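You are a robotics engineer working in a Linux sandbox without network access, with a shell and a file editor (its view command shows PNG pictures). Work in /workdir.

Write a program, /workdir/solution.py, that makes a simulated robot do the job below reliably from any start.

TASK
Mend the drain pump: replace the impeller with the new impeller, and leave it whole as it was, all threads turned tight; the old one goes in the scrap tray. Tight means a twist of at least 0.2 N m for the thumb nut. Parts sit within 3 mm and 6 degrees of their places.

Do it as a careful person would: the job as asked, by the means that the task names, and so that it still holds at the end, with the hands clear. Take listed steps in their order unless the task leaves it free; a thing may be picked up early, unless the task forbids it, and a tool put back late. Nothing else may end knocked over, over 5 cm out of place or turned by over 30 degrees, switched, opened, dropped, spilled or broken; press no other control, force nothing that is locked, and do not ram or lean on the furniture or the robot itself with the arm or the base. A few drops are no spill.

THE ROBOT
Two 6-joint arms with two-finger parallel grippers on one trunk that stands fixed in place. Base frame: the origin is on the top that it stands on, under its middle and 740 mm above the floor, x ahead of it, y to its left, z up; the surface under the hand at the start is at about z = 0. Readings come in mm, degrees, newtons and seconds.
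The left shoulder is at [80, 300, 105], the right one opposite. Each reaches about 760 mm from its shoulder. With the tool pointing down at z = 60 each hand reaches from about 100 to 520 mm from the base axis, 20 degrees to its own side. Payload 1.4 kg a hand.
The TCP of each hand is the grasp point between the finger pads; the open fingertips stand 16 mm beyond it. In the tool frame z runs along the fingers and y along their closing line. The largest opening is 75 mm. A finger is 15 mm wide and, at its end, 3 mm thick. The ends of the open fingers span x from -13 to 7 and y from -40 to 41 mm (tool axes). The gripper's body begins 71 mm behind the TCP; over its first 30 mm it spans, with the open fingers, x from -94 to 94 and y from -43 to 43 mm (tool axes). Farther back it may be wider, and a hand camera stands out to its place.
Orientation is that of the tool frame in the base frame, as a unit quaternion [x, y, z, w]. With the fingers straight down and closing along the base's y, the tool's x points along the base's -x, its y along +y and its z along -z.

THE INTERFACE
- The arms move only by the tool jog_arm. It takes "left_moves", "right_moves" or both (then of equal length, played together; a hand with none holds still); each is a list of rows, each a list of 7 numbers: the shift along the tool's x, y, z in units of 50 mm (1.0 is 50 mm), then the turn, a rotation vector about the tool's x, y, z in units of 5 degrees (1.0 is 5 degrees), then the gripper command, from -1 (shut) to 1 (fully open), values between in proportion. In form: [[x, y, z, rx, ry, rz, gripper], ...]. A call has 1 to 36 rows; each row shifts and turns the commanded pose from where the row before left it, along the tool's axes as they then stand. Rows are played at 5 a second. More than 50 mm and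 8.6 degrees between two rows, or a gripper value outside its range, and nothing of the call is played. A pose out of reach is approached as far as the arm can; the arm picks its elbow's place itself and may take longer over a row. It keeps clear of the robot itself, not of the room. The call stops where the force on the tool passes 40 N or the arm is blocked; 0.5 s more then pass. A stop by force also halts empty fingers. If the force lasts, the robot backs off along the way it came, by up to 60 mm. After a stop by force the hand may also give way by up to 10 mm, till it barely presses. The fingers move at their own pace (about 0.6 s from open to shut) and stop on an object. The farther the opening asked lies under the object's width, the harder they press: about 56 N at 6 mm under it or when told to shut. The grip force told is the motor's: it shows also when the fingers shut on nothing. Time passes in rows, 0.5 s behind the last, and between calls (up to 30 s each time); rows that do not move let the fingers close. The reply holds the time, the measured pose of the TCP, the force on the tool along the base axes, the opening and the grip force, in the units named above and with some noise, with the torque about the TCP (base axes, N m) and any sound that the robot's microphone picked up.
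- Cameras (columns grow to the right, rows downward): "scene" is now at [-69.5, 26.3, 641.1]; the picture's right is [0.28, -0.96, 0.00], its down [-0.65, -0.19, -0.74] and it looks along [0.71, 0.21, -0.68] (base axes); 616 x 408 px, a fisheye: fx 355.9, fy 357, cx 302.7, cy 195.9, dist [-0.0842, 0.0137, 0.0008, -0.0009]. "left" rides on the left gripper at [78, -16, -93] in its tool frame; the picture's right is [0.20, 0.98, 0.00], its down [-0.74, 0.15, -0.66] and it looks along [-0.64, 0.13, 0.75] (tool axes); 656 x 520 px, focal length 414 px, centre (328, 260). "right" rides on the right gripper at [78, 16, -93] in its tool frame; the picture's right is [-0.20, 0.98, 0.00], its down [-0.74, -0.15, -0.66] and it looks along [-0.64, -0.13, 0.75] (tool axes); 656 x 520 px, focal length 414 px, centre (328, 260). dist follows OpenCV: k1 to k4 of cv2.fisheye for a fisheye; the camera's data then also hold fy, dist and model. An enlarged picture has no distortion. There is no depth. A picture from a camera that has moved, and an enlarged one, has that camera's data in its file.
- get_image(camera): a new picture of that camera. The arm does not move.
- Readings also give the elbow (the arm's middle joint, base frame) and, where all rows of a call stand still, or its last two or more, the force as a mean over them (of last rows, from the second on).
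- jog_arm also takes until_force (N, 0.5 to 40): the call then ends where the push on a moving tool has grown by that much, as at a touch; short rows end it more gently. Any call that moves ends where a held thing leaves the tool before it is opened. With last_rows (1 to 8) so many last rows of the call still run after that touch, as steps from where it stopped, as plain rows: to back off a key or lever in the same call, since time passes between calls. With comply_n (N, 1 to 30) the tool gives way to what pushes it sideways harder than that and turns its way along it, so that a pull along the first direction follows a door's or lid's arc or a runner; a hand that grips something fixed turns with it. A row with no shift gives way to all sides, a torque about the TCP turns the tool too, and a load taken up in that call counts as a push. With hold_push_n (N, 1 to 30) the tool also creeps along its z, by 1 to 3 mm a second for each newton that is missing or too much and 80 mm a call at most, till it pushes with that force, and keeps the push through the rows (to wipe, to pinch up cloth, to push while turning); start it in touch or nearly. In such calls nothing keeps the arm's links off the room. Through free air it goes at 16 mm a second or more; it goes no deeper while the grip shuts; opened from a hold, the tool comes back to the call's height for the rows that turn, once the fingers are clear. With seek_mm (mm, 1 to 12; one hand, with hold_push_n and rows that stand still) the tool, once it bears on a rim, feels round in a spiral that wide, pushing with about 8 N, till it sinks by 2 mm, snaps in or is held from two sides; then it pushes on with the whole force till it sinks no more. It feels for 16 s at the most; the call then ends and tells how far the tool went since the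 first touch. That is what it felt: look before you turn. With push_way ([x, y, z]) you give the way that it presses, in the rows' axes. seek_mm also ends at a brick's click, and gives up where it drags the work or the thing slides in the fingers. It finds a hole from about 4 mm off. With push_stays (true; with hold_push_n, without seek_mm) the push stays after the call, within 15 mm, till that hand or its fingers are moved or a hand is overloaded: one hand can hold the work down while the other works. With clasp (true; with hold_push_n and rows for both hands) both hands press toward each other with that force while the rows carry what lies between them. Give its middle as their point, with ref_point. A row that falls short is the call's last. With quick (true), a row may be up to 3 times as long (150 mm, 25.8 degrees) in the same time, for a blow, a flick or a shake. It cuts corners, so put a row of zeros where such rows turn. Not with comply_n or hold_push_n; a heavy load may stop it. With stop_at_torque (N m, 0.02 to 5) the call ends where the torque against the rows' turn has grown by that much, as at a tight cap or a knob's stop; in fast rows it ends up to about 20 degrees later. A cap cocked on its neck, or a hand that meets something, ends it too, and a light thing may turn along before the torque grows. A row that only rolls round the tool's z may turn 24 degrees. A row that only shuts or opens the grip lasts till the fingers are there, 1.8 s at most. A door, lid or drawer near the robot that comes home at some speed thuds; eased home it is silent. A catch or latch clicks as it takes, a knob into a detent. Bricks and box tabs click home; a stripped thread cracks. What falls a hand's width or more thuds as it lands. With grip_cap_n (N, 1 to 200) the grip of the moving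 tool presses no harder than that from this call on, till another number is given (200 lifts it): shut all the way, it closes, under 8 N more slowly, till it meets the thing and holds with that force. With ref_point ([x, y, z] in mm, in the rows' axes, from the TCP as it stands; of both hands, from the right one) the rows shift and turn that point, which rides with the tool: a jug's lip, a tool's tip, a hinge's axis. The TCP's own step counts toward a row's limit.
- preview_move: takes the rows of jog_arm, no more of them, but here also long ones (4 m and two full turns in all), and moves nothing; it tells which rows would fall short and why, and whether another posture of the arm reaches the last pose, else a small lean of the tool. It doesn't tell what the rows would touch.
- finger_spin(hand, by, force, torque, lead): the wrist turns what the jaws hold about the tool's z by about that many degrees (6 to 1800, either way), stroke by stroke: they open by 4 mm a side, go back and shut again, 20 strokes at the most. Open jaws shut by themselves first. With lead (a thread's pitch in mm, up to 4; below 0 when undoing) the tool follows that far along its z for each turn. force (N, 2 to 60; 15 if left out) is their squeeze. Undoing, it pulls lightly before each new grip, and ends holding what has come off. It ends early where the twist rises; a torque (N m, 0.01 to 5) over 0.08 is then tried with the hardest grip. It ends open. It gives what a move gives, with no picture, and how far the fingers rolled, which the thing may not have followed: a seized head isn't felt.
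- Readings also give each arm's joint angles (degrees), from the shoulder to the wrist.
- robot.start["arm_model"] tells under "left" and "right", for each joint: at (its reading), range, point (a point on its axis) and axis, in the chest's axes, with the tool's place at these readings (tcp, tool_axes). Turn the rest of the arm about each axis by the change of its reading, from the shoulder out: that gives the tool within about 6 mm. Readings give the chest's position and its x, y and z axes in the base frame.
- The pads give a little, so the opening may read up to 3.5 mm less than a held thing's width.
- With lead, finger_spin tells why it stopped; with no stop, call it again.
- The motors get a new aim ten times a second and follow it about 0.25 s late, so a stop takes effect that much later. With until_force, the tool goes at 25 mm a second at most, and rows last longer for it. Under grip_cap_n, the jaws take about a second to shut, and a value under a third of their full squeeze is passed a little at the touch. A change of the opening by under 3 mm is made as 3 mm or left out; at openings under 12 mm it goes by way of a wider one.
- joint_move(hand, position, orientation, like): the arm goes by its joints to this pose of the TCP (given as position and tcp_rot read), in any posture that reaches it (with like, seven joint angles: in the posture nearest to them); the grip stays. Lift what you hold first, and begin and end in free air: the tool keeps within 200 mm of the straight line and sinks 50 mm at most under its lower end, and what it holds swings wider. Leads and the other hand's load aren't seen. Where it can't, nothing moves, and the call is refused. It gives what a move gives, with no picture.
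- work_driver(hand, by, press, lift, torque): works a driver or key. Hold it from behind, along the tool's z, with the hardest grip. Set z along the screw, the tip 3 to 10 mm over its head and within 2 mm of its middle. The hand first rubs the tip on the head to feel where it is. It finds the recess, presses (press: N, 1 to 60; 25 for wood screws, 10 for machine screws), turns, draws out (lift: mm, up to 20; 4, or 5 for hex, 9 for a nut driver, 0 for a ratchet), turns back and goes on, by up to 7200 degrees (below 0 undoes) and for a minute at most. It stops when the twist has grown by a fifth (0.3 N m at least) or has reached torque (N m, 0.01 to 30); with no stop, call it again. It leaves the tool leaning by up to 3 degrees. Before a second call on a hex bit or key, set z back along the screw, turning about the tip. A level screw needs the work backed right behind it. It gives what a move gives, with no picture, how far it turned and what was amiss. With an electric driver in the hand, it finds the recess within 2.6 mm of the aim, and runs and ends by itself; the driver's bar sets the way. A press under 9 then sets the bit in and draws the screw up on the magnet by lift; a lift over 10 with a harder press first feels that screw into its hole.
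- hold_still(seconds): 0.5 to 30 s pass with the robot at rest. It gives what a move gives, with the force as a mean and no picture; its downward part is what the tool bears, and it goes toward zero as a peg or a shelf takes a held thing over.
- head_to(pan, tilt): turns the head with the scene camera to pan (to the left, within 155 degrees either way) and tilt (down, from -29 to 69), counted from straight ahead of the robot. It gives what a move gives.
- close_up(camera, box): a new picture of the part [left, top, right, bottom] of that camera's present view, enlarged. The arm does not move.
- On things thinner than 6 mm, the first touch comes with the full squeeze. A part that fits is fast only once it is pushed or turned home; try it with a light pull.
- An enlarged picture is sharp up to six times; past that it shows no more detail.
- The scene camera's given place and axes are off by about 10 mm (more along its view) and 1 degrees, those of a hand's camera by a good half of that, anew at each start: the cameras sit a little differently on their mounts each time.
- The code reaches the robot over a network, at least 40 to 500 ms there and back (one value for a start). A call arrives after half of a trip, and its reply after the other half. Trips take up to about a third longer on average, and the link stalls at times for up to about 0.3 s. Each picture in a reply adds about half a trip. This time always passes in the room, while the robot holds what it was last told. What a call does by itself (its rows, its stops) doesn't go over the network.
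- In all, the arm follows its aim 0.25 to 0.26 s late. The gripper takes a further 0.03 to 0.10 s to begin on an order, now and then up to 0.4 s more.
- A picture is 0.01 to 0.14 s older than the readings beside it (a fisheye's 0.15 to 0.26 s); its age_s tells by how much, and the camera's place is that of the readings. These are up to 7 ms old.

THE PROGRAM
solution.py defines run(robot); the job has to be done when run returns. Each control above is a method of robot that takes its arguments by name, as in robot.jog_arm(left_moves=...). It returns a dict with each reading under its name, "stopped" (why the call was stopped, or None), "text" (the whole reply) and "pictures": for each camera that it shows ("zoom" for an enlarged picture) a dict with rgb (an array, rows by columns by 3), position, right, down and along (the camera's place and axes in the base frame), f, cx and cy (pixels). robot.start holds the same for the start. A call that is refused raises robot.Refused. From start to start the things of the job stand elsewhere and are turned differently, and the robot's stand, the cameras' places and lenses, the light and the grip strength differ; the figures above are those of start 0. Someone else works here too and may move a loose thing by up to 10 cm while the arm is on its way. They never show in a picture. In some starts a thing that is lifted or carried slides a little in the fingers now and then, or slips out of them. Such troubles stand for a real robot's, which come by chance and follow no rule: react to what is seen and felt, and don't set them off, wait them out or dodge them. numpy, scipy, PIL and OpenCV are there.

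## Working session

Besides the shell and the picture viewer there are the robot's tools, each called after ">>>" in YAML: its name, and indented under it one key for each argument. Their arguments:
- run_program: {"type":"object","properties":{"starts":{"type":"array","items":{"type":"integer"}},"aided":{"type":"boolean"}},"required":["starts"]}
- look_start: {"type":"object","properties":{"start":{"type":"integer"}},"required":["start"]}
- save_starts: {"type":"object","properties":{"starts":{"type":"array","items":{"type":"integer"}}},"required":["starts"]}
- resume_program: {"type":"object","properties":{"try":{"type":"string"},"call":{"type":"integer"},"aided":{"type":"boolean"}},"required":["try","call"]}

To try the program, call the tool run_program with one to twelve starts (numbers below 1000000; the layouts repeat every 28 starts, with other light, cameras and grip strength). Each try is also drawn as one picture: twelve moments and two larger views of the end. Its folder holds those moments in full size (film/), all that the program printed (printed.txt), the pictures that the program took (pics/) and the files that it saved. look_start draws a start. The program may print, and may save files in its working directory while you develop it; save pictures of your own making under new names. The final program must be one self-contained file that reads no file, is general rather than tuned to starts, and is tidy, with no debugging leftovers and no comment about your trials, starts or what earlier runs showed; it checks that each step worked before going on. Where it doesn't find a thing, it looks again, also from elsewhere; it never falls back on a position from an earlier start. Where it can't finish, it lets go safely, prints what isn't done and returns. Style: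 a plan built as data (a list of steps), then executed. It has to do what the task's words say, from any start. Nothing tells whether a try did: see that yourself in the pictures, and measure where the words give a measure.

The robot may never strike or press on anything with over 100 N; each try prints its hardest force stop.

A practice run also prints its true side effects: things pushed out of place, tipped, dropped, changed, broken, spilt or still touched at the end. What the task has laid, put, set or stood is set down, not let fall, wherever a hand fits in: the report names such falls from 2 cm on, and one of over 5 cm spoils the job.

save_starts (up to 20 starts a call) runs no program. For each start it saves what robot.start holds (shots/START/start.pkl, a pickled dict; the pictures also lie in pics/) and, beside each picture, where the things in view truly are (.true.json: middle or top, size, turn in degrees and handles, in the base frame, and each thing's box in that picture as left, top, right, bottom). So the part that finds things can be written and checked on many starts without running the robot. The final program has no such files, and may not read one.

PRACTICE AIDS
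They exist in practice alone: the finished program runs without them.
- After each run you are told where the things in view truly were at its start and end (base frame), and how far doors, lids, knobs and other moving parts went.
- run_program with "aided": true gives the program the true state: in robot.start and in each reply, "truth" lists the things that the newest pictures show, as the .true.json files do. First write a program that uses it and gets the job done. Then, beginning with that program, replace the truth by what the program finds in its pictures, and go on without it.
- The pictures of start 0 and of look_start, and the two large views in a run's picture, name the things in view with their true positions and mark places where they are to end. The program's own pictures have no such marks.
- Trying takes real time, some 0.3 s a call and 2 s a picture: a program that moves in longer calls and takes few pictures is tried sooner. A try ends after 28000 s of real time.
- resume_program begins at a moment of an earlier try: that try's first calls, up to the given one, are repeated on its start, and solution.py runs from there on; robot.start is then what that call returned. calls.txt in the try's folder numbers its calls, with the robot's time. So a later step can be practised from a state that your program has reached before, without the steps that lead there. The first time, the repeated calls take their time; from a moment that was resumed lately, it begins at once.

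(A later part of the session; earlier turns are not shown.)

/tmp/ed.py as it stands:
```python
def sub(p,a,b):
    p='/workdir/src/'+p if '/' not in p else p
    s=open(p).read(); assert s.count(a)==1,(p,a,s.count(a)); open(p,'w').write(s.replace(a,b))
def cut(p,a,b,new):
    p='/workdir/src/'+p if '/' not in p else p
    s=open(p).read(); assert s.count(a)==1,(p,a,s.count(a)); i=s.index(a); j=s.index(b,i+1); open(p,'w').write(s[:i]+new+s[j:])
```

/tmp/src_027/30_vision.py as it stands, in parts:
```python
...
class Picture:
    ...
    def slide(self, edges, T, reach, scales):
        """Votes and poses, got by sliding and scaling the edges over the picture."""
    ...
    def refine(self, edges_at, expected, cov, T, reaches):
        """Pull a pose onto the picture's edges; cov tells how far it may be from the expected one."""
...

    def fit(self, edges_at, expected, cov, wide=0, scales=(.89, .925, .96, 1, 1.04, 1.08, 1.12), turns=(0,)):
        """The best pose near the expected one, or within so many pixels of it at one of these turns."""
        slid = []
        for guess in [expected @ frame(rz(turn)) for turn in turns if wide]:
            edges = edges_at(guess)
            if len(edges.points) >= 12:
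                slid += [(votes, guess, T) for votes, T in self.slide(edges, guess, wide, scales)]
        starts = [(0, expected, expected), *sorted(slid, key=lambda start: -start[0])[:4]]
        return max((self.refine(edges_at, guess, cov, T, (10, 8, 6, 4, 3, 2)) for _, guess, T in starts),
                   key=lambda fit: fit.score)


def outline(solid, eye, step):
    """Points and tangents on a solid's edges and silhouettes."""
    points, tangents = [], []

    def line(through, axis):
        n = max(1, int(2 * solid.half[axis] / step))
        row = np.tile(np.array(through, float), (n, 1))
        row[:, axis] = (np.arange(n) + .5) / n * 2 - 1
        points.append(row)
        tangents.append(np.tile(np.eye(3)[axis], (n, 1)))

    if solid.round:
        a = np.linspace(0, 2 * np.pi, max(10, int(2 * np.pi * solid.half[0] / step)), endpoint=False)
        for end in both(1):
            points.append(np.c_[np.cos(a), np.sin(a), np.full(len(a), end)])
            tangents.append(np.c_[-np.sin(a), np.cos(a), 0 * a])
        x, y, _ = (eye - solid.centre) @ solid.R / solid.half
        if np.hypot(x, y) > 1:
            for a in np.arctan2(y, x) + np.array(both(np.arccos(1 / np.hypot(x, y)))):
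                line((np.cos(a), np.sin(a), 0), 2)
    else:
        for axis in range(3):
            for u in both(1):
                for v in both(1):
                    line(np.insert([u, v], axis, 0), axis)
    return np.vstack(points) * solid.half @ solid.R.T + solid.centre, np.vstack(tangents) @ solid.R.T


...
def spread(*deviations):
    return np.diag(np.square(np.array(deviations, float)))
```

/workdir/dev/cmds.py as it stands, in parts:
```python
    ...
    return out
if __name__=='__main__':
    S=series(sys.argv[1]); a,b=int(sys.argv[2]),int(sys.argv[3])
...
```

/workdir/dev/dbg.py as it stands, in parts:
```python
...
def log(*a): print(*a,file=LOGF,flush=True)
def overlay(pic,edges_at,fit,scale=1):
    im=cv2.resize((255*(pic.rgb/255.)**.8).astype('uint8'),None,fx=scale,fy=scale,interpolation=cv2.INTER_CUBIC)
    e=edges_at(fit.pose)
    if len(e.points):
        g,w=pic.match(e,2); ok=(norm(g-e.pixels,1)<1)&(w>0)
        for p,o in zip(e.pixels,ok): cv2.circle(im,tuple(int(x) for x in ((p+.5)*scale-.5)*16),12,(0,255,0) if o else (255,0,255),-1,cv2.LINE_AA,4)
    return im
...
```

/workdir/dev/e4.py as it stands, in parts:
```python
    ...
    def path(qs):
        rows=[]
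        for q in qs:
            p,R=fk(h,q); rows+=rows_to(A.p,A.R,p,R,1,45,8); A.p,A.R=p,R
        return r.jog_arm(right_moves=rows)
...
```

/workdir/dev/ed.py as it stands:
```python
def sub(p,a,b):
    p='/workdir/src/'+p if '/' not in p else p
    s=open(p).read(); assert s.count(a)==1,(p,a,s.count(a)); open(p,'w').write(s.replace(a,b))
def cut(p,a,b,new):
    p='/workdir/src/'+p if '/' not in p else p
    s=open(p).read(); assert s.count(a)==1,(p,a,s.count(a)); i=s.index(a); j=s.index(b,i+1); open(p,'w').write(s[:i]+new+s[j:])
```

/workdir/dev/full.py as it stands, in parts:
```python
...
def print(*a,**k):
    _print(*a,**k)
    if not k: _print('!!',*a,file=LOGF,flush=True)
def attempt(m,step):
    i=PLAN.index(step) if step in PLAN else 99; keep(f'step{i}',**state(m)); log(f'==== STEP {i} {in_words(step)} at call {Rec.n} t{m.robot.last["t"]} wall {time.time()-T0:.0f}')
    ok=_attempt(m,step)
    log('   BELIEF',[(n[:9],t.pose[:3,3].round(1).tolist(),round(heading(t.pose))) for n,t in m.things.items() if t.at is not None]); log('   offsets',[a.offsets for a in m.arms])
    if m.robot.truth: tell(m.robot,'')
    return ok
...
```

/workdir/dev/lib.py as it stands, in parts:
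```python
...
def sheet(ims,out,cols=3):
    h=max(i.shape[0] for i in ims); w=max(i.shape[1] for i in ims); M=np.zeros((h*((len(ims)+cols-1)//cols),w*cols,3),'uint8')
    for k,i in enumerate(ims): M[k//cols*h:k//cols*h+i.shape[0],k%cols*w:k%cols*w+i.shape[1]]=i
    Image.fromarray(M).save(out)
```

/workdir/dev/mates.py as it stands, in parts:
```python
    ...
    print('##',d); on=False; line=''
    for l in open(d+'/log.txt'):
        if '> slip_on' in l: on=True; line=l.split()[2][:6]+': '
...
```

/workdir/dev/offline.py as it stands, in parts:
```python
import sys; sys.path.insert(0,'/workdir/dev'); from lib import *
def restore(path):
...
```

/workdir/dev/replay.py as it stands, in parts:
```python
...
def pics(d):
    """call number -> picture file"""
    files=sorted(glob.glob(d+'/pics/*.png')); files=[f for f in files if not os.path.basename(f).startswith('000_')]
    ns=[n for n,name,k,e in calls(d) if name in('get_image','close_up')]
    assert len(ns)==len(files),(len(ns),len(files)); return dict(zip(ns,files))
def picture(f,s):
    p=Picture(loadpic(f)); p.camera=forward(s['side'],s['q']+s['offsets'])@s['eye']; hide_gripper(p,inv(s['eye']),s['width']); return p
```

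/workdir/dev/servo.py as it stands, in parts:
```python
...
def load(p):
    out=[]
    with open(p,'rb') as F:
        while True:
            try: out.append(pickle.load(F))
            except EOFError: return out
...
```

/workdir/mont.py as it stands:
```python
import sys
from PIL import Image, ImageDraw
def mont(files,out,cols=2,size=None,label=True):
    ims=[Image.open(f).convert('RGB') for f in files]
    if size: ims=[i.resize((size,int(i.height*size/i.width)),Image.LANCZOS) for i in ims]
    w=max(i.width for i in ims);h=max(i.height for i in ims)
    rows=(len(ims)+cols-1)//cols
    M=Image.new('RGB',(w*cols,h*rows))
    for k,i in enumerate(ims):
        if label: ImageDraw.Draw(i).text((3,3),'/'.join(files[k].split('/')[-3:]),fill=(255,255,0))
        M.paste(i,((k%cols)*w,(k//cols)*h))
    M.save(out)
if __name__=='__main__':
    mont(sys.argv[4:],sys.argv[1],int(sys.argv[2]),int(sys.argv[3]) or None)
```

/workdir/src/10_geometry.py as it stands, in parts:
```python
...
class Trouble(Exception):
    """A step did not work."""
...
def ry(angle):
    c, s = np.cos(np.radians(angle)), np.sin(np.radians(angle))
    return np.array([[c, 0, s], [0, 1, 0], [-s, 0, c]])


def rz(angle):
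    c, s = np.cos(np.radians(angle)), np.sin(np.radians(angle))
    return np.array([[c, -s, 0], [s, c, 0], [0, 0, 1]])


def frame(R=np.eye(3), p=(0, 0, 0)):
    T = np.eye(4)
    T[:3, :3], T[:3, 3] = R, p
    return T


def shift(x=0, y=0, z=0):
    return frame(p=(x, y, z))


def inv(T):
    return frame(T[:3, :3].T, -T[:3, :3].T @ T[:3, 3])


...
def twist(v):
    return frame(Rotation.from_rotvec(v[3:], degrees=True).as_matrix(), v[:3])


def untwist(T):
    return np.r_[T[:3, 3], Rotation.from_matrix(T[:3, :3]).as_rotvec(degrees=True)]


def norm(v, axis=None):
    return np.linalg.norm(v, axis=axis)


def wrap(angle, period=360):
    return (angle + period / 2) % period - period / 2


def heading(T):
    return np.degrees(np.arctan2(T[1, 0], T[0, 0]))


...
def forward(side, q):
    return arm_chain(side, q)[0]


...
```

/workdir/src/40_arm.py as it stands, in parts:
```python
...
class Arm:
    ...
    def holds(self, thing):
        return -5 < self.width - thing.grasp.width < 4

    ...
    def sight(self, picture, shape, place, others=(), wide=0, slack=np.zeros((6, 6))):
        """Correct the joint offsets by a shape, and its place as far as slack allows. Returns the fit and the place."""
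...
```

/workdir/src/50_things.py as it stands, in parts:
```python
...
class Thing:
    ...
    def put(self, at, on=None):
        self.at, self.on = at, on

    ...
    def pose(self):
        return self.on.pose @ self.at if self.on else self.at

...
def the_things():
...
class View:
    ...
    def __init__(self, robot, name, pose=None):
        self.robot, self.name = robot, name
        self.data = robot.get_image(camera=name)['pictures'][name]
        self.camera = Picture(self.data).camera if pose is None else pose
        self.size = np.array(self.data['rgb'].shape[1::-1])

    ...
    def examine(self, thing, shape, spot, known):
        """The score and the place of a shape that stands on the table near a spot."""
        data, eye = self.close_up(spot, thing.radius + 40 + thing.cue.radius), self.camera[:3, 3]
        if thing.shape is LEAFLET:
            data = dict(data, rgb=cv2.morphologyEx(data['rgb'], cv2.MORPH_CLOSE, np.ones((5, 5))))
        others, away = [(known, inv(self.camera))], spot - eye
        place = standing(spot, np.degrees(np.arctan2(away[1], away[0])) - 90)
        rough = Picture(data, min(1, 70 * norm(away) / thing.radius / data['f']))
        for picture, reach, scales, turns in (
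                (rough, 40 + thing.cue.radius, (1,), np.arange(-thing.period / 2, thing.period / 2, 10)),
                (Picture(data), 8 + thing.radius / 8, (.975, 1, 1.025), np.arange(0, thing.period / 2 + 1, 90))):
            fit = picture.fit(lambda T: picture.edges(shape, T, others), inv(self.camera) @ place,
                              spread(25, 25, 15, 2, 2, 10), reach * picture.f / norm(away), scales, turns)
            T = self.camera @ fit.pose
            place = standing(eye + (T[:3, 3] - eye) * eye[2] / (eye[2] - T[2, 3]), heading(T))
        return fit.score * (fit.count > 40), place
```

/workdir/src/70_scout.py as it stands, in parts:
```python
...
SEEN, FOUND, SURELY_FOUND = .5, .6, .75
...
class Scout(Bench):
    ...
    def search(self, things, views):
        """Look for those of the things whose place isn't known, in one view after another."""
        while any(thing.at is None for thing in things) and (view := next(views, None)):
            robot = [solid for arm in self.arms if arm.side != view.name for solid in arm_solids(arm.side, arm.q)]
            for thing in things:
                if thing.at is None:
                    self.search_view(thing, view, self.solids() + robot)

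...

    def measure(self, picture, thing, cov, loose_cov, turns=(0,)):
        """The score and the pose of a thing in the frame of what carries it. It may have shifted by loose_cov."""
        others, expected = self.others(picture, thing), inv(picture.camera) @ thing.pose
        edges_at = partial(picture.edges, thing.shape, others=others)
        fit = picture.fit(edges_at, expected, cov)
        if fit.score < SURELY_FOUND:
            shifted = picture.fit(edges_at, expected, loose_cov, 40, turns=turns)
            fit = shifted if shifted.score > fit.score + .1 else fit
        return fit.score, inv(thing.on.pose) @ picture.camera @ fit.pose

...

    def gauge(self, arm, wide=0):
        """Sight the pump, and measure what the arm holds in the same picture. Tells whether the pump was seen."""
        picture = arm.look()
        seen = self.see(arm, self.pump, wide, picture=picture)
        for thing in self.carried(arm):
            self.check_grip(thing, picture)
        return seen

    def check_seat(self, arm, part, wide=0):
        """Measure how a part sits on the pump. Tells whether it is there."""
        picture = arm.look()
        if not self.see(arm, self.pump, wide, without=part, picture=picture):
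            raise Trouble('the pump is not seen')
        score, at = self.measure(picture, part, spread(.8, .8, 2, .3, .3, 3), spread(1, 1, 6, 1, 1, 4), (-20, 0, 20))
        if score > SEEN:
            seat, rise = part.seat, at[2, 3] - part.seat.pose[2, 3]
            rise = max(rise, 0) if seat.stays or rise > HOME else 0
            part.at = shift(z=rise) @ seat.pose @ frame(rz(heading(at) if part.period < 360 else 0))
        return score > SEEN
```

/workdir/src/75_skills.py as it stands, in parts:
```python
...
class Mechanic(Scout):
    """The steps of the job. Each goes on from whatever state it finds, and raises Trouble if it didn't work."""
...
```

View /tmp/m2.png

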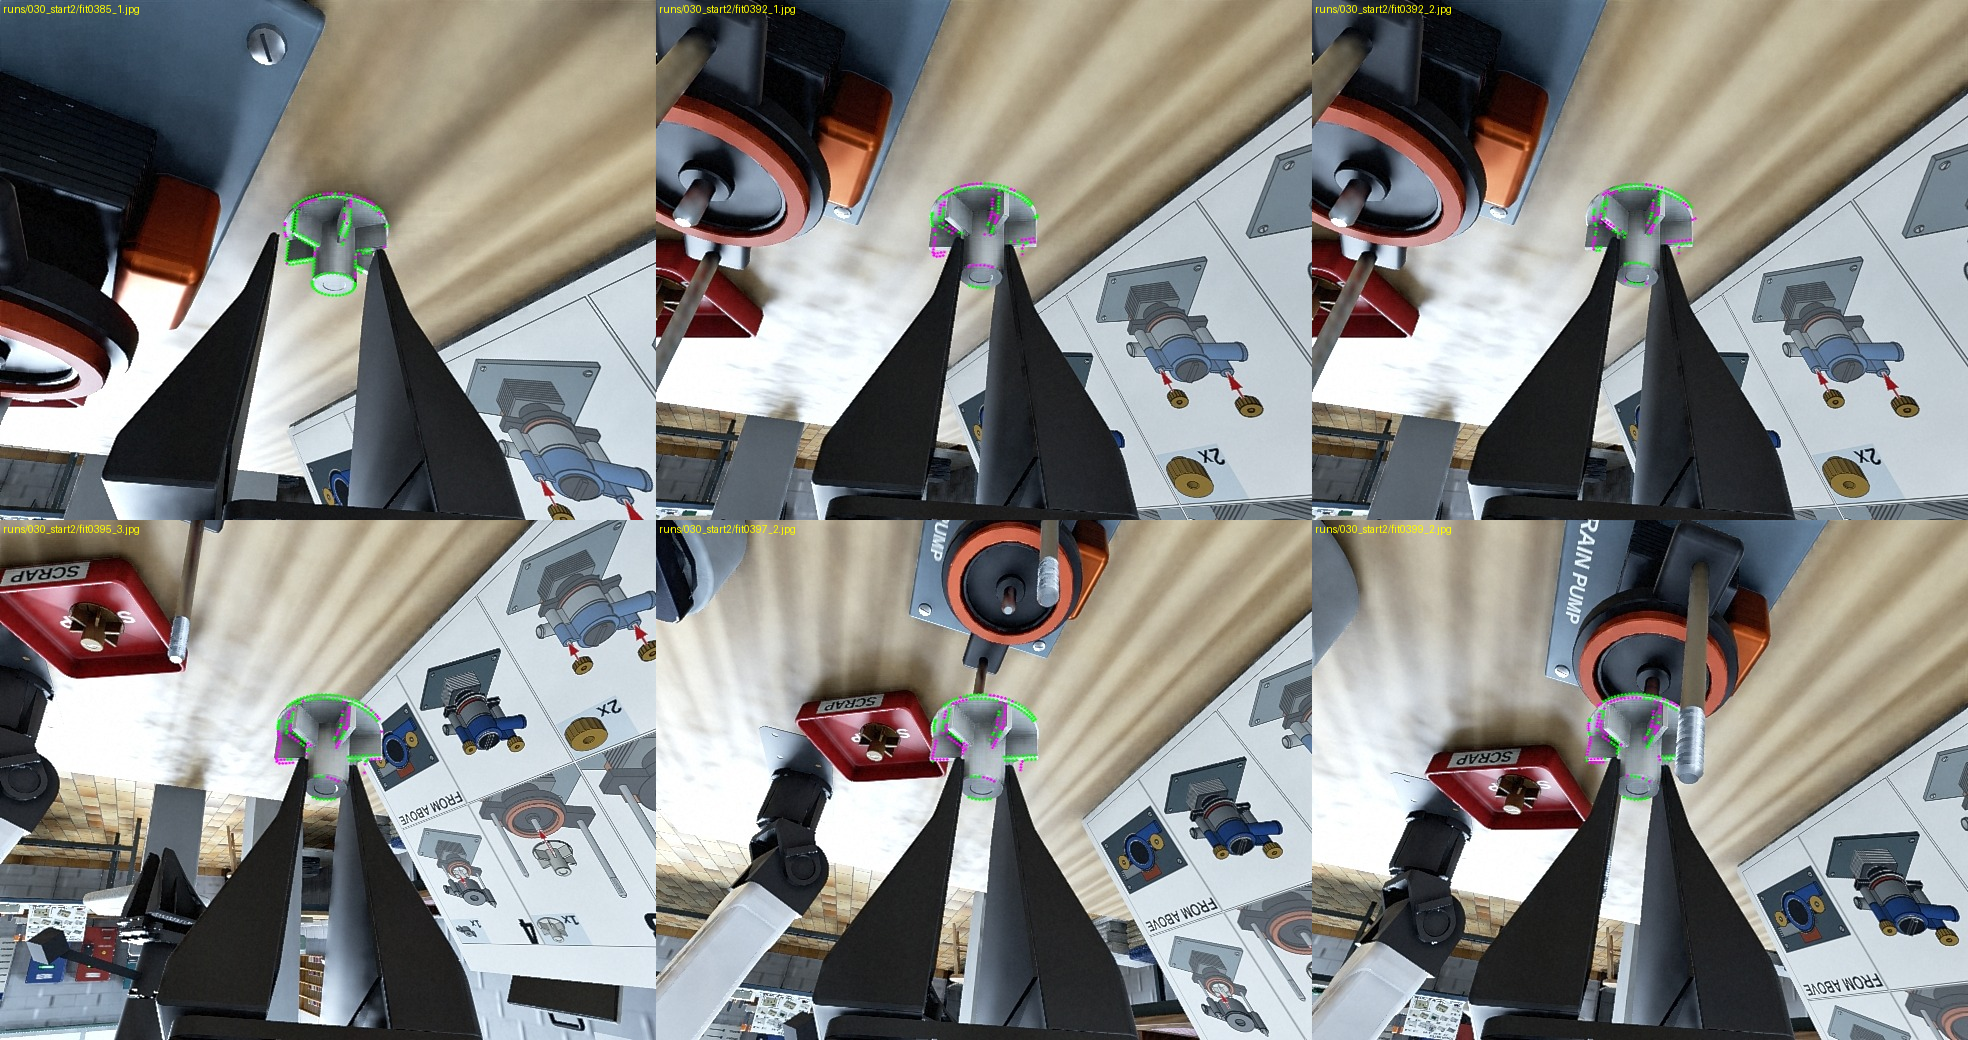

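```bash
cd /workdir && PYTHONPATH=dev python - <<'EOF'
from ed import *
cut('30_vision.py',"    def fit(self, edges_at","def outline(solid",'''    def fit(self, edges_at, expected, cov, wide=0, scales=(.89, .925, .96, 1, 1.04, 1.08, 1.12), turns=(np.eye(3),)):
        """The best pose near the expected one, or within so many pixels of it at one of these turns."""
        slid = []
        for guess in [expected @ frame(turn) for turn in turns if wide]:
            edges = edges_at(guess)
            if len(edges.points) >= 12:
                slid += [(votes, guess, T) for votes, T in self.slide(edges, guess, wide, scales)]
        starts = [(0, expected, expected), *sorted(slid, key=lambda start: -start[0])[:4]]
        return max((self.refine(edges_at, guess, cov, T, (10, 8, 6, 4, 3, 2)) for _, guess, T in starts),
                   key=lambda fit: fit.score)


''')
sub('50_things.py',"reach * picture.f / norm(away), scales, turns)","reach * picture.f / norm(away), scales, map(rz, turns))")
cut('70_scout.py',"    def measure(self","    def gauge(self",'''    def measure(self, picture, thing, cov, loose_cov, turns):
        """The score and the pose of a thing in the frame of what carries it. It may have shifted or turned."""
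        others, expected = self.others(picture, thing), inv(picture.camera) @ thing.pose
        edges_at = partial(picture.edges, thing.shape, others=others)
        fit = picture.fit(edges_at, expected, cov)
        if fit.score < SURELY_FOUND:
            shifted = picture.fit(edges_at, expected, loose_cov, 40, (.96, 1, 1.04), turns)
            fit = shifted if shifted.score > fit.score + .1 else fit
        return fit.score, inv(thing.on.pose) @ picture.camera @ fit.pose

    def measure_grip(self, thing, picture):
        """Measure how a held thing sits in the fingers, where it may roll and pivot. Tells whether it shows there."""
        pivots = Rotation.from_rotvec(np.outer((-9, 0, 9), thing.at[1, :3]), degrees=True).as_matrix()
        turns = [pivot @ rz(roll) for pivot in pivots for roll in range(-30, 31, 6) if abs(roll) <= thing.period / 2]
        score, at = self.measure(picture, thing, spread(2, 2, 2, 1, 1, 1), spread(4, 4, 4, 3, 3, 3), turns)
        if score > SEEN:
            thing.at = at
        return score > SEEN

    def check_grip(self, thing, picture):
        if not thing.on.holds(thing) or not self.measure_grip(thing, picture):
            raise Trouble(f'the {thing.name} is not in the fingers as it should be')

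''')
sub('70_scout.py',"spread(1, 1, 6, 1, 1, 4), (-20, 0, 20))","spread(1, 1, 6, 1, 1, 4), turns)")
sub('70_scout.py',"        score, at = self.measure(picture, part,","        turns = map(rz, range(-30, 30, 10) if part.seat.pressed else [0])\n        score, at = self.measure(picture, part,")
sub('70_scout.py',"heading(at) if part.period < 360 else 0","heading(at) if seat.pressed else 0")
EOF
cat > dev/t_grip.py <<'EOF'
import sys,re; sys.path.insert(0,'/workdir/dev'); from replay import *
def cases(d):
    P=pics(d); S={s['n']:s for s in load(d+'/sight.pkl')}; name=None; n=None; sc=None
    for l in open(d+'/log.txt'):
        if l.startswith('==== STEP'): name=next((k for k in the_things() if k in l and k!='pump'),None)
        elif 'get_image' in l: n=int(l.split()[0][1:]); sc=0
        elif ' measure score' in l: sc=max(sc,float(l.split()[4]))
        elif l.startswith('    miss') and n in S and sc>.72:
            v=np.array(l.split('[')[1].split(']')[0].split(),float); yield d,n,name,P[n],S[n],v,sc
class A: pass
if __name__=='__main__':
  rng=np.random.default_rng(0); from collections import defaultdict; R=defaultdict(list)
  C=[c for d in sys.argv[2:] for c in cases(d)]; print(len(C))
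  for i in rng.permutation(len(C))[:int(sys.argv[1])]:
    d,n,name,f,s,v,sc=C[i]; m=Mechanic.__new__(Mechanic); m.things=the_things(); m.pump=m.things['pump']; m.pump.put(s['place'])
    arm=A(); arm.pose=forward(s['side'],s['q']+s['offsets']); t=m.things[name]; at=inv(arm.pose)@s['place']@t.seat.pose@twist(v)
    p=picture(f,s); roll,tilt=rng.uniform(-25,25),rng.uniform(-13,13); sh=rng.normal(0,2.5,3)*[1,.2,1]
    t.put(shift(*sh)@shift(-4,0,12)@frame(ry(tilt))@shift(4,0,-12)@at@frame(rz(roll)),arm); t0=time.time(); ok=m.measure_grip(t,p); dt=time.time()-t0
    ok2=m.measure_grip(t,p)
    e=untwist(inv(at)@t.at); e[5]=wrap(e[5],t.period) if t.period>10 else 0; good=ok and norm(e[:3])<2 and norm(e[3:])<3.5; R[name[-4:]].append(good)
    if not good: print(d[-10:],n,name,f'{sc:.2f} roll {roll:.0f} tilt {tilt:.0f}',sh,ok,ok2,e,f'{dt:.1f}s')
  print({k:(sum(v),len(v)) for k,v in R.items()})
EOF
time python dev/t_grip.py 70 runs/027_start0 runs/027_start1 runs/027_start3 runs/030_start2
```

```text
155
027_start3 442 lint chamber 0.76 roll -3 tilt 12 [ 2.11  0.04 -3.57] False False [-6.24  0.04  2.71 -0.34 12.11 -3.41] 1.5s
027_start1 334 new impeller 0.75 roll -21 tilt 4 [ 0.21 -0.42 -1.28] True True [-1.93 -0.54  0.86  1.27  4.36  4.78] 0.7s
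030_start2 406 new impeller 0.74 roll -21 tilt -11 [ 7.67 -0.04 -5.04] True True [ 0.71 -1.21 -0.49 -4.25  0.23 -6.08] 0.7s
027_start3 514 first thumb nut 0.80 roll 9 tilt -4 [-2.76  0.15  2.39] True True [-1.54  2.11 -1.82  2.92  1.35  0.  ] 0.0s
030_start2 401 new impeller 0.77 roll 1 tilt -12 [-0.94  0.03 -0.73] True True [ 0.81 -1.58 -0.4  -4.84 -1.27 -6.08] 0.7s
030_start2 492 lint chamber 0.79 roll 4 tilt -3 [ 3.66  0.14 -0.62] False False [-2.93  0.13 -0.31 -0.08 -2.75  3.72] 1.5s
027_start0 548 second thumb nut 0.89 roll -25 tilt -5 [-2.74  0.18  1.11] True True [-1.93  2.42 -2.06  2.68  2.72  0.  ] 0.0s
030_start2 416 new impeller 0.76 roll -14 tilt 5 [ 4.88 -0.45  2.39] True True [ 0.84 -1.21 -0.44 -4.26 -0.57 -5.35] 0.7s
{'mber': (np.int64(6), 8), ' nut': (np.int64(41), 43), 'lute': (np.int64(8), 8), 'ller': (np.int64(7), 11)}
real	0m51.106s
user	0m50.547s
sys	0m0.616s
```

```bash
cd /workdir && python - <<'EOF'
s=open('dev/t_grip.py').read()
s=s.replace("C=[c for d in sys.argv[2:] for c in cases(d)]; print(len(C))","C=[c for d in sys.argv[3:] for c in cases(d) if re.search(sys.argv[2],c[2])]; print(len(C)); ims=[]")
s=s.replace("rng.permutation(len(C))[:int(sys.argv[1])]","rng.integers(0,len(C),int(sys.argv[1]))")
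s=s.replace("f'{dt:.1f}s')","f'{dt:.1f}s'); ims.append(overlay(p,partial(p.edges,t.shape),inv(p.camera)@arm.pose@at))")
s+="  if ims: sheet(ims[:6],'/tmp/m2.png')\n"
open('dev/t_grip.py','w').write(s)
EOF
time python dev/t_grip.py 60 'chamber|volute' runs/027_start0 runs/027_start1 runs/027_start3 runs/030_start2
```

```text
42
027_start3 444 lint chamber 0.76 roll 22 tilt -12 [ 1.55 -1.13  0.97] False False [  1.82  -1.12  -0.85  -2.27 -11.8   21.41] 1.5s
027_start3 448 lint chamber 0.75 roll 21 tilt -1 [ 3.56  0.23 -0.94] False False [-3.51  0.23 -0.28 -0.11 -0.61 20.69] 1.5s
030_start2 503 lint chamber 0.81 roll 22 tilt 5 [-2.4   0.28 -0.73] False False [ 0.79  0.28  1.32  0.9   4.73 21.67] 1.4s
027_start3 459 lint chamber 0.73 roll -23 tilt 5 [2.08 0.6  1.59] False False [ -2.83   0.62  -2.25  -1.1    5.43 -22.93] 1.5s
030_start2 503 lint chamber 0.81 roll 16 tilt 13 [-5.05  0.23  0.65] False False [ 1.46  0.23  0.93  1.74 12.84 15.58] 1.4s
{'lute': (np.int64(32), 32), 'mber': (np.int64(23), 28)}
real	1m37.104s
user	1m36.816s
sys	0m0.436s
```

View /tmp/m2.png

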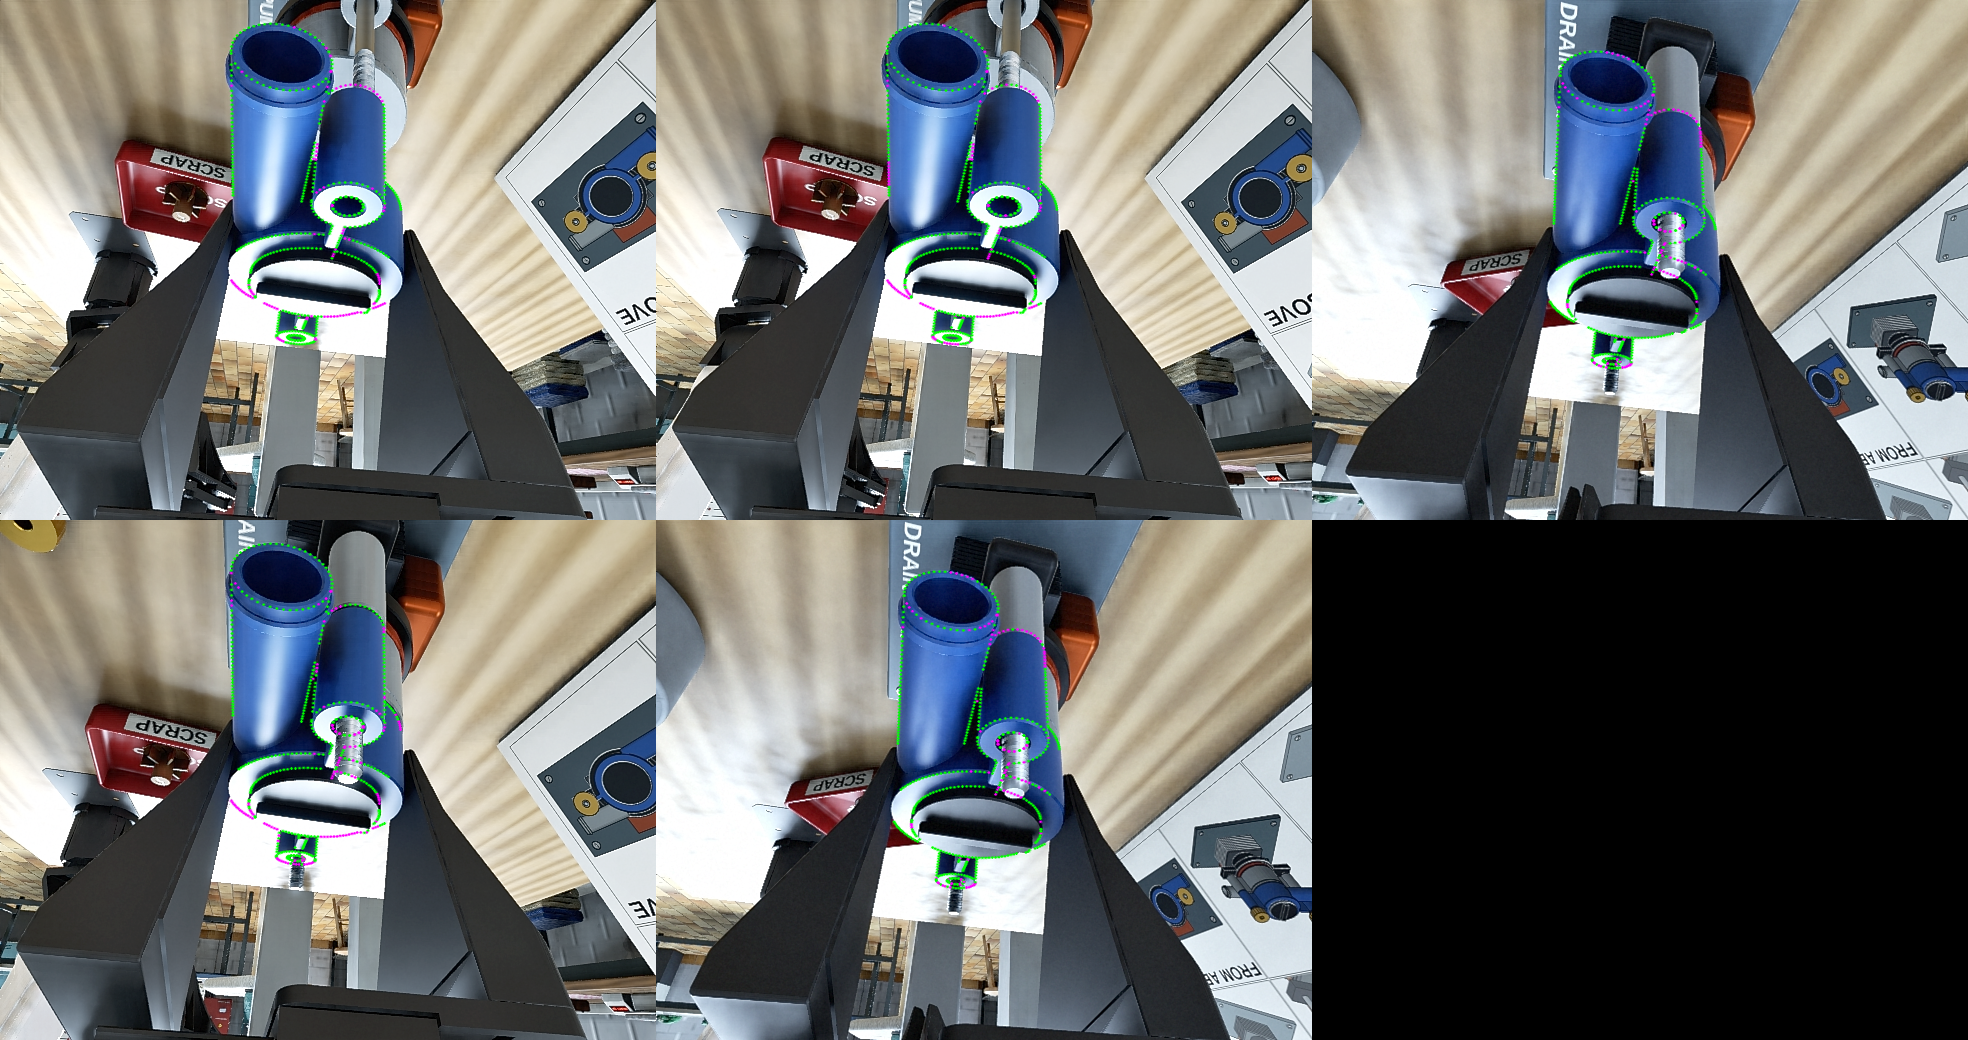

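```bash
cd /workdir && cp src/70_scout.py /tmp/70.bak && cp src/30_vision.py /tmp/30.bak && PYTHONPATH=dev python - <<'EOF'
from ed import *
sub('70_scout.py',"np.outer((-9, 0, 9), thing.at[1, :3])","np.outer(range(-12, 13, 4), thing.at[1, :3])")
sub('70_scout.py',"for roll in range(-30, 31, 6)","for roll in range(-28, 29, 4)")
EOF
time python dev/t_grip.py 50 'chamber' runs/027_start0 runs/027_start1 runs/027_start3 runs/030_start2 & 
sleep 5; cd /workdir; cp /tmp/70.bak src/70_scout.py; PYTHONPATH=dev python - <<'EOF'
from ed import *
sub('30_vision.py',"key=lambda start: -start[0])[:4]]","key=lambda start: -start[0])[:4 + len(slid) // 10]]")
sub('30_vision.py',"(10, 8, 6, 4, 3, 2)","(16, 12, 10, 8, 6, 4, 3, 2) if wide else (10, 8, 6, 4, 3, 2)")
EOF
time python dev/t_grip.py 50 'chamber' runs/027_start0 runs/027_start1 runs/027_start3 runs/030_start2 > /tmp/b.txt; wait; echo ---; cat /tmp/b.txt; cp /tmp/30.bak src/30_vision.py
```

```text
19
{'mber': (np.int64(50), 50)}
---
19
030_start2 489 lint chamber 0.81 roll -6 tilt 13 [-2.3  -0.23  0.55] False False [-1.22 -0.23  0.34 -0.7  12.91 -5.79] 3.0s
{'mber': (np.int64(49), 50)}
real	2m56.731s
user	2m55.375s
sys	0m0.714s

real	2m52.618s
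user	5m46.675s
sys	0m0.930s
```

```bash
cd /workdir && PYTHONPATH=dev python - <<'EOF'
from ed import *
sub('70_scout.py',"np.outer((-9, 0, 9), thing.at[1, :3])","np.outer(range(-12, 13, 4), thing.at[1, :3])")
sub('70_scout.py',"for roll in range(-30, 31, 6)","for roll in range(-28, 29, 4)")
sub('70_scout.py',"fit.score + .1 else","fit.score + .05 else")
EOF
awk '/==== STEP 10/,/==== STEP 11/' runs/030_start16/log.txt | cut -c1-170 | grep -vE "^  [<>] (withdraw|recover)" | sed -n 28,100p
```

```text
   fit 294.3 measure score 0.78 n 145 moved [-0.3  -0.33 -0.18  0.07 -0.31  0.14] sd [0.73 0.24 0.63 0.71 0.79 0.78] 0.8s
  < seat True 0.0 [([200.0, -150.0, 76.0], -90.0)]
#295 t447.2 jog_ar r n1 [199.5, -154.1, 95.2] F [-1.1, -1.7, -1.9] [0.0, -0.03, -0.04] w 32.6 0.0 
#296 t448.2 jog_ar r n1 [199.4, -153.8, 94.7] F [0.8, -2.7, 0.2] [0.05, 0.07, 0.0] w 14.1 48.8 
#297 t449.0 jog_ar r n1 [199.1, -155.1, 95.1] F [-3.9, -3.6, -13.6] [0.33, -0.22, -0.03] w 14.1 49.3 
#298 t449.8 jog_ar r n1 [200.0, -154.0, 110.5] F [1.9, -0.8, -3.8] [0.11, -0.09, 0.07] w 14.1 49.5  heard: pop
  > lift_off right old impeller 
#299 t452.2 jog_ar r n9 [200.6, -155.1, 183.2] F [-2.3, -2.2, -4.3] [0.06, -0.04, 0.01] w 14.1 49.2 
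#300 get_image {'camera': 'right'}
   fit 300.1 measure score 0.87 n 147 moved [-1.49 -0.23 -0.73  0.25 -0.34 -0.38] sd [0.53 0.13 0.51 0.65 0.77 0.53] 0.1s
  > choose_spin old impeller  
  < choose_spin [np.float64(28.258693241615102), (array([ 192., -444.,    4.]), 105)]
  > carry old impeller 
#301 t455.3 jog_ar r n9 [336.4, -308.6, 234.3] F [4.8, -0.4, 5.2] [0.02, 0.17, 0.06] w 14.1 48.7 
#302 t459.7 jog_ar r n19 [193.3, -425.3, 87.2] F [2.2, 0.6, 2.0] [0.0, -0.02, 0.08] w 14.1 49.4 
#303 get_image {'camera': 'right'}
   fit 303.1 sight score 0.68 n 106 moved [ -8.76 -14.09 -16.34  -1.96   3.7   -0.32] sd [2.18 0.23 0.57 1.03 0.64 0.32] 1.0s
#304 get_image {'camera': 'right'}
   fit 304.1 measure score 0.83 n 146 moved [ 0.27 -0.09  0.2  -0.3   0.19 -0.09] sd [0.54 0.18 0.55 0.74 0.81 0.57] 0.1s
  > set_down old impeller 
#305 t461.9 jog_ar r n1 [182.9, -423.9, 85.9] F [-2.3, 5.3, -3.1] [-0.11, -0.06, 0.04] w 14.1 49.2 
#306 t462.8 jog_ar r n1 [183.8, -425.1, 81.6] F [3.5, -2.0, 3.5] [0.11, 0.08, 0.07] w 14.1 49.4 
#307 t463.6 jog_ar r n1 [182.8, -424.4, 78.2] F [1.7, -0.1, 1.0] [0.08, 0.02, 0.01] w 14.1 49.9 
#308 t464.4 jog_ar r n1 [183.2, -424.0, 67.1] F [-0.1, 0.0, 2.3] [0.14, 0.08, 0.03] w 14.1 48.8 
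#309 t465.2 jog_ar r n1 [183.0, -423.7, 58.0] F [-1.0, 0.5, 3.0] [0.04, 0.06, -0.01] w 14.1 49.1 
#310 t466.0 jog_ar r n1 [181.8, -422.4, 46.7] F [-0.8, -0.5, 2.2] [0.05, 0.07, -0.01] w 14.1 49.1 
#311 t466.8 jog_ar r n1 [181.5, -422.1, 37.2] F [-4.0, 0.1, 0.1] [0.1, 0.06, 0.07] w 14.1 49.6 
#312 t467.6 jog_ar r n1 [181.6, -422.2, 36.0] F [-5.7, 1.2, 12.3] [-0.12, -0.04, 0.01] w 14.1 49.0 
!! scrap old impeller, scrap tray: the old impeller does not come down as it should
#313 t469.0 jog_ar r n4 [183.2, -423.2, 72.5] F [0.6, -0.6, -3.8] [-0.06, -0.05, -0.02] w 14.1 49.3 
  > choose_spin old impeller  
  < choose_spin [np.float64(26.663939554403882), (array([ 190., -452.,    4.]), 105)]
  > carry old impeller 
#314 t469.9 jog_ar r n1 [183.8, -423.9, 71.8] F [-1.4, 1.7, 0.3] [-0.02, 0.03, 0.1] w 14.1 49.0 
#315 get_image {'camera': 'right'}
   fit 315.1 sight score 0.61 n 165 moved [18.64  1.06 -0.05 -0.04 -0.89  0.86] sd [0.29 0.17 0.47 1.09 0.48 0.21] 1.2s
#316 get_image {'camera': 'right'}
   fit 316.1 measure score 0.85 n 148 moved [ 0.31 -0.13  0.51 -0.25  0.14 -0.25] sd [0.53 0.15 0.53 0.66 0.77 0.54] 0.1s
  > set_down old impeller 
#317 t472.3 jog_ar r n1 [189.1, -440.1, 67.8] F [-0.2, 4.4, -2.1] [0.09, 0.04, -0.04] w 14.1 49.4 
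#318 t473.1 jog_ar r n1 [190.2, -441.0, 66.0] F [1.4, -0.5, 1.9] [0.11, 0.06, 0.0] w 14.1 49.3 
#319 t473.9 jog_ar r n1 [189.5, -439.5, 61.9] F [0.1, -1.0, 1.3] [0.12, 0.02, 0.03] w 14.1 49.1 
#320 t474.7 jog_ar r n1 [188.1, -438.4, 51.7] F [-0.8, -0.1, 2.9] [0.08, 0.07, 0.05] w 14.1 48.8 
#321 t475.5 jog_ar r n1 [186.7, -437.6, 41.3] F [-0.1, -0.7, 2.5] [0.06, 0.06, 0.0] w 14.1 48.9 
#322 t476.2 jog_ar r n1 [186.7, -437.4, 35.6] F [2.4, -2.3, 8.2] [-0.07, 0.12, 0.02] w 14.1 48.7 
#323 t477.1 jog_ar r n1 [186.2, -437.8, 35.4] F [0.9, -0.6, 12.4] [-0.13, 0.05, 0.0] w 14.1 48.9 
!! scrap old impeller, scrap tray: the old impeller does not come down as it should
#324 t478.5 jog_ar r n4 [188.7, -439.6, 69.7] F [1.3, 0.6, -2.6] [-0.09, -0.01, -0.04] w 14.1 48.9 
  > choose_spin old impeller  
  < choose_spin [np.float64(28.10709937134969), (array([ 193., -464.,    4.]), 106)]
  > carry old impeller 
#325 t479.3 jog_ar r n1 [189.3, -439.7, 69.6] F [0.9, 2.3, 1.5] [0.0, 0.15, -0.1] w 14.1 48.7 
#326 get_image {'camera': 'right'}
   fit 326.1 sight score 0.74 n 123 moved [-5.14 -1.97 -0.32 -0.06  0.2  -0.2 ] sd [1.46 0.16 0.43 1.06 0.44 0.21] 1.1s
#327 get_image {'camera': 'right'}
   fit 327.1 measure score 0.78 n 148 moved [-0.43 -0.13 -0.39 -0.34  0.24 -0.03] sd [0.56 0.16 0.59 0.77 0.89 0.54] 0.1s
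  > set_down old impeller 
#328 t481.6 jog_ar r n1 [186.5, -436.9, 67.9] F [1.4, -1.9, 0.8] [0.05, 0.0, 0.01] w 14.1 48.9 
#329 t482.5 jog_ar r n1 [186.1, -435.8, 63.0] F [-1.6, 2.1, 0.2] [-0.04, 0.03, 0.02] w 14.1 48.6 
#330 t483.3 jog_ar r n1 [185.9, -436.0, 60.2] F [-0.9, -1.0, 3.1] [0.09, 0.07, 0.03] w 14.1 49.4 
#331 t484.1 jog_ar r n1 [185.3, -433.9, 48.7] F [-1.1, -0.2, 3.2] [0.08, 0.06, 0.03] w 14.1 48.8 
#332 t484.9 jog_ar r n1 [184.6, -434.0, 39.5] F [-1.1, 1.7, 2.4] [0.03, 0.07, -0.03] w 14.1 49.1 
#333 t485.7 jog_ar r n1 [184.4, -434.9, 35.7] F [1.3, 1.2, 8.8] [-0.11, 0.1, -0.04] w 14.1 49.0 
!! scrap old impeller, scrap tray: the old impeller does not come down as it should
#334 t487.1 jog_ar r n4 [186.8, -436.4, 71.0] F [0.4, 1.2, -3.2] [-0.04, -0.06, -0.02] w 14.1 49.3 
  > choose_spin old impeller  
  < choose_spin [np.float64(28.232547045260397), (array([ 191., -461.,    4.]), 105)]
  > carry old impeller 
#335 t487.9 jog_ar r n1 [187.2, -437.1, 71.8] F [2.7, -1.4, 1.2] [0.08, 0.02, 0.02] w 14.1 48.9 
#336 get_image {'camera': 'right'}
   fit 336.1 sight score 0.97 n 144 moved [ 2.75 -3.96 11.78  0.95 -3.51  1.73] sd [0.18 0.12 0.35 0.73 0.33 0.16] 1.1s
#337 get_image {'camera': 'right'}
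   fit 337.1 measure score 0.79 n 151 moved [-0.26 -0.09 -0.12 -0.4   0.21 -0.09] sd [0.54 0.16 0.58 0.77 0.91 0.55] 0.1s
```

```bash
cd /workdir && python mont.py /tmp/m2.png 3 0 runs/030_start16/fit0{303,315,326,336}_1.jpg runs/030_start2/fit036[0-5]_1.jpg;  grep -A12 "> carry old" runs/030_start{2,4,9}/log.txt runs/027*/log.txt | grep "sight score" | cut -c1-150
```

```text
runs/030_start2/log.txt-   fit 363.1 sight score 0.84 n 146 moved [-10.78   4.24  -8.21   0.34  -0.78   0.02] sd [0.23 0.23 0.67 0.92 0.53 0.19] 1.2s
runs/030_start4/log.txt-   fit 286.1 sight score 0.80 n 138 moved [-9.84 -1.21 -2.68 -1.09  0.26 -0.26] sd [0.08 0.29 0.36 0.47 0.95 0.22] 1.1s
runs/030_start9/log.txt-   fit 312.1 sight score 0.74 n 82 moved [-4.32 -2.84 -5.17  0.56  0.87  0.73] sd [1.72 0.58 1.51 0.75 1.09 0.52] 1.1s
runs/027_start0/log.txt-   fit 276.1 sight score 0.85 n 104 moved [  0.4   -5.93 -15.59  -1.65   0.96   1.59] sd [ 0.11 12.61  0.42  0.57  1.05  0.29]
runs/027_start1/log.txt-   fit 294.1 sight score 0.95 n 117 moved [ 2.9  -4.34 -1.11 -0.23 -0.27 -0.91] sd [0.08 1.09 0.3  0.38 0.63 0.18] 1.0s
runs/027_start3/log.txt-   fit 320.1 sight score 0.83 n 116 moved [-5.32 10.12 -5.03 -0.56  0.4  -0.36] sd [0.24 0.29 0.55 0.72 0.62 0.26] 1.1s
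```

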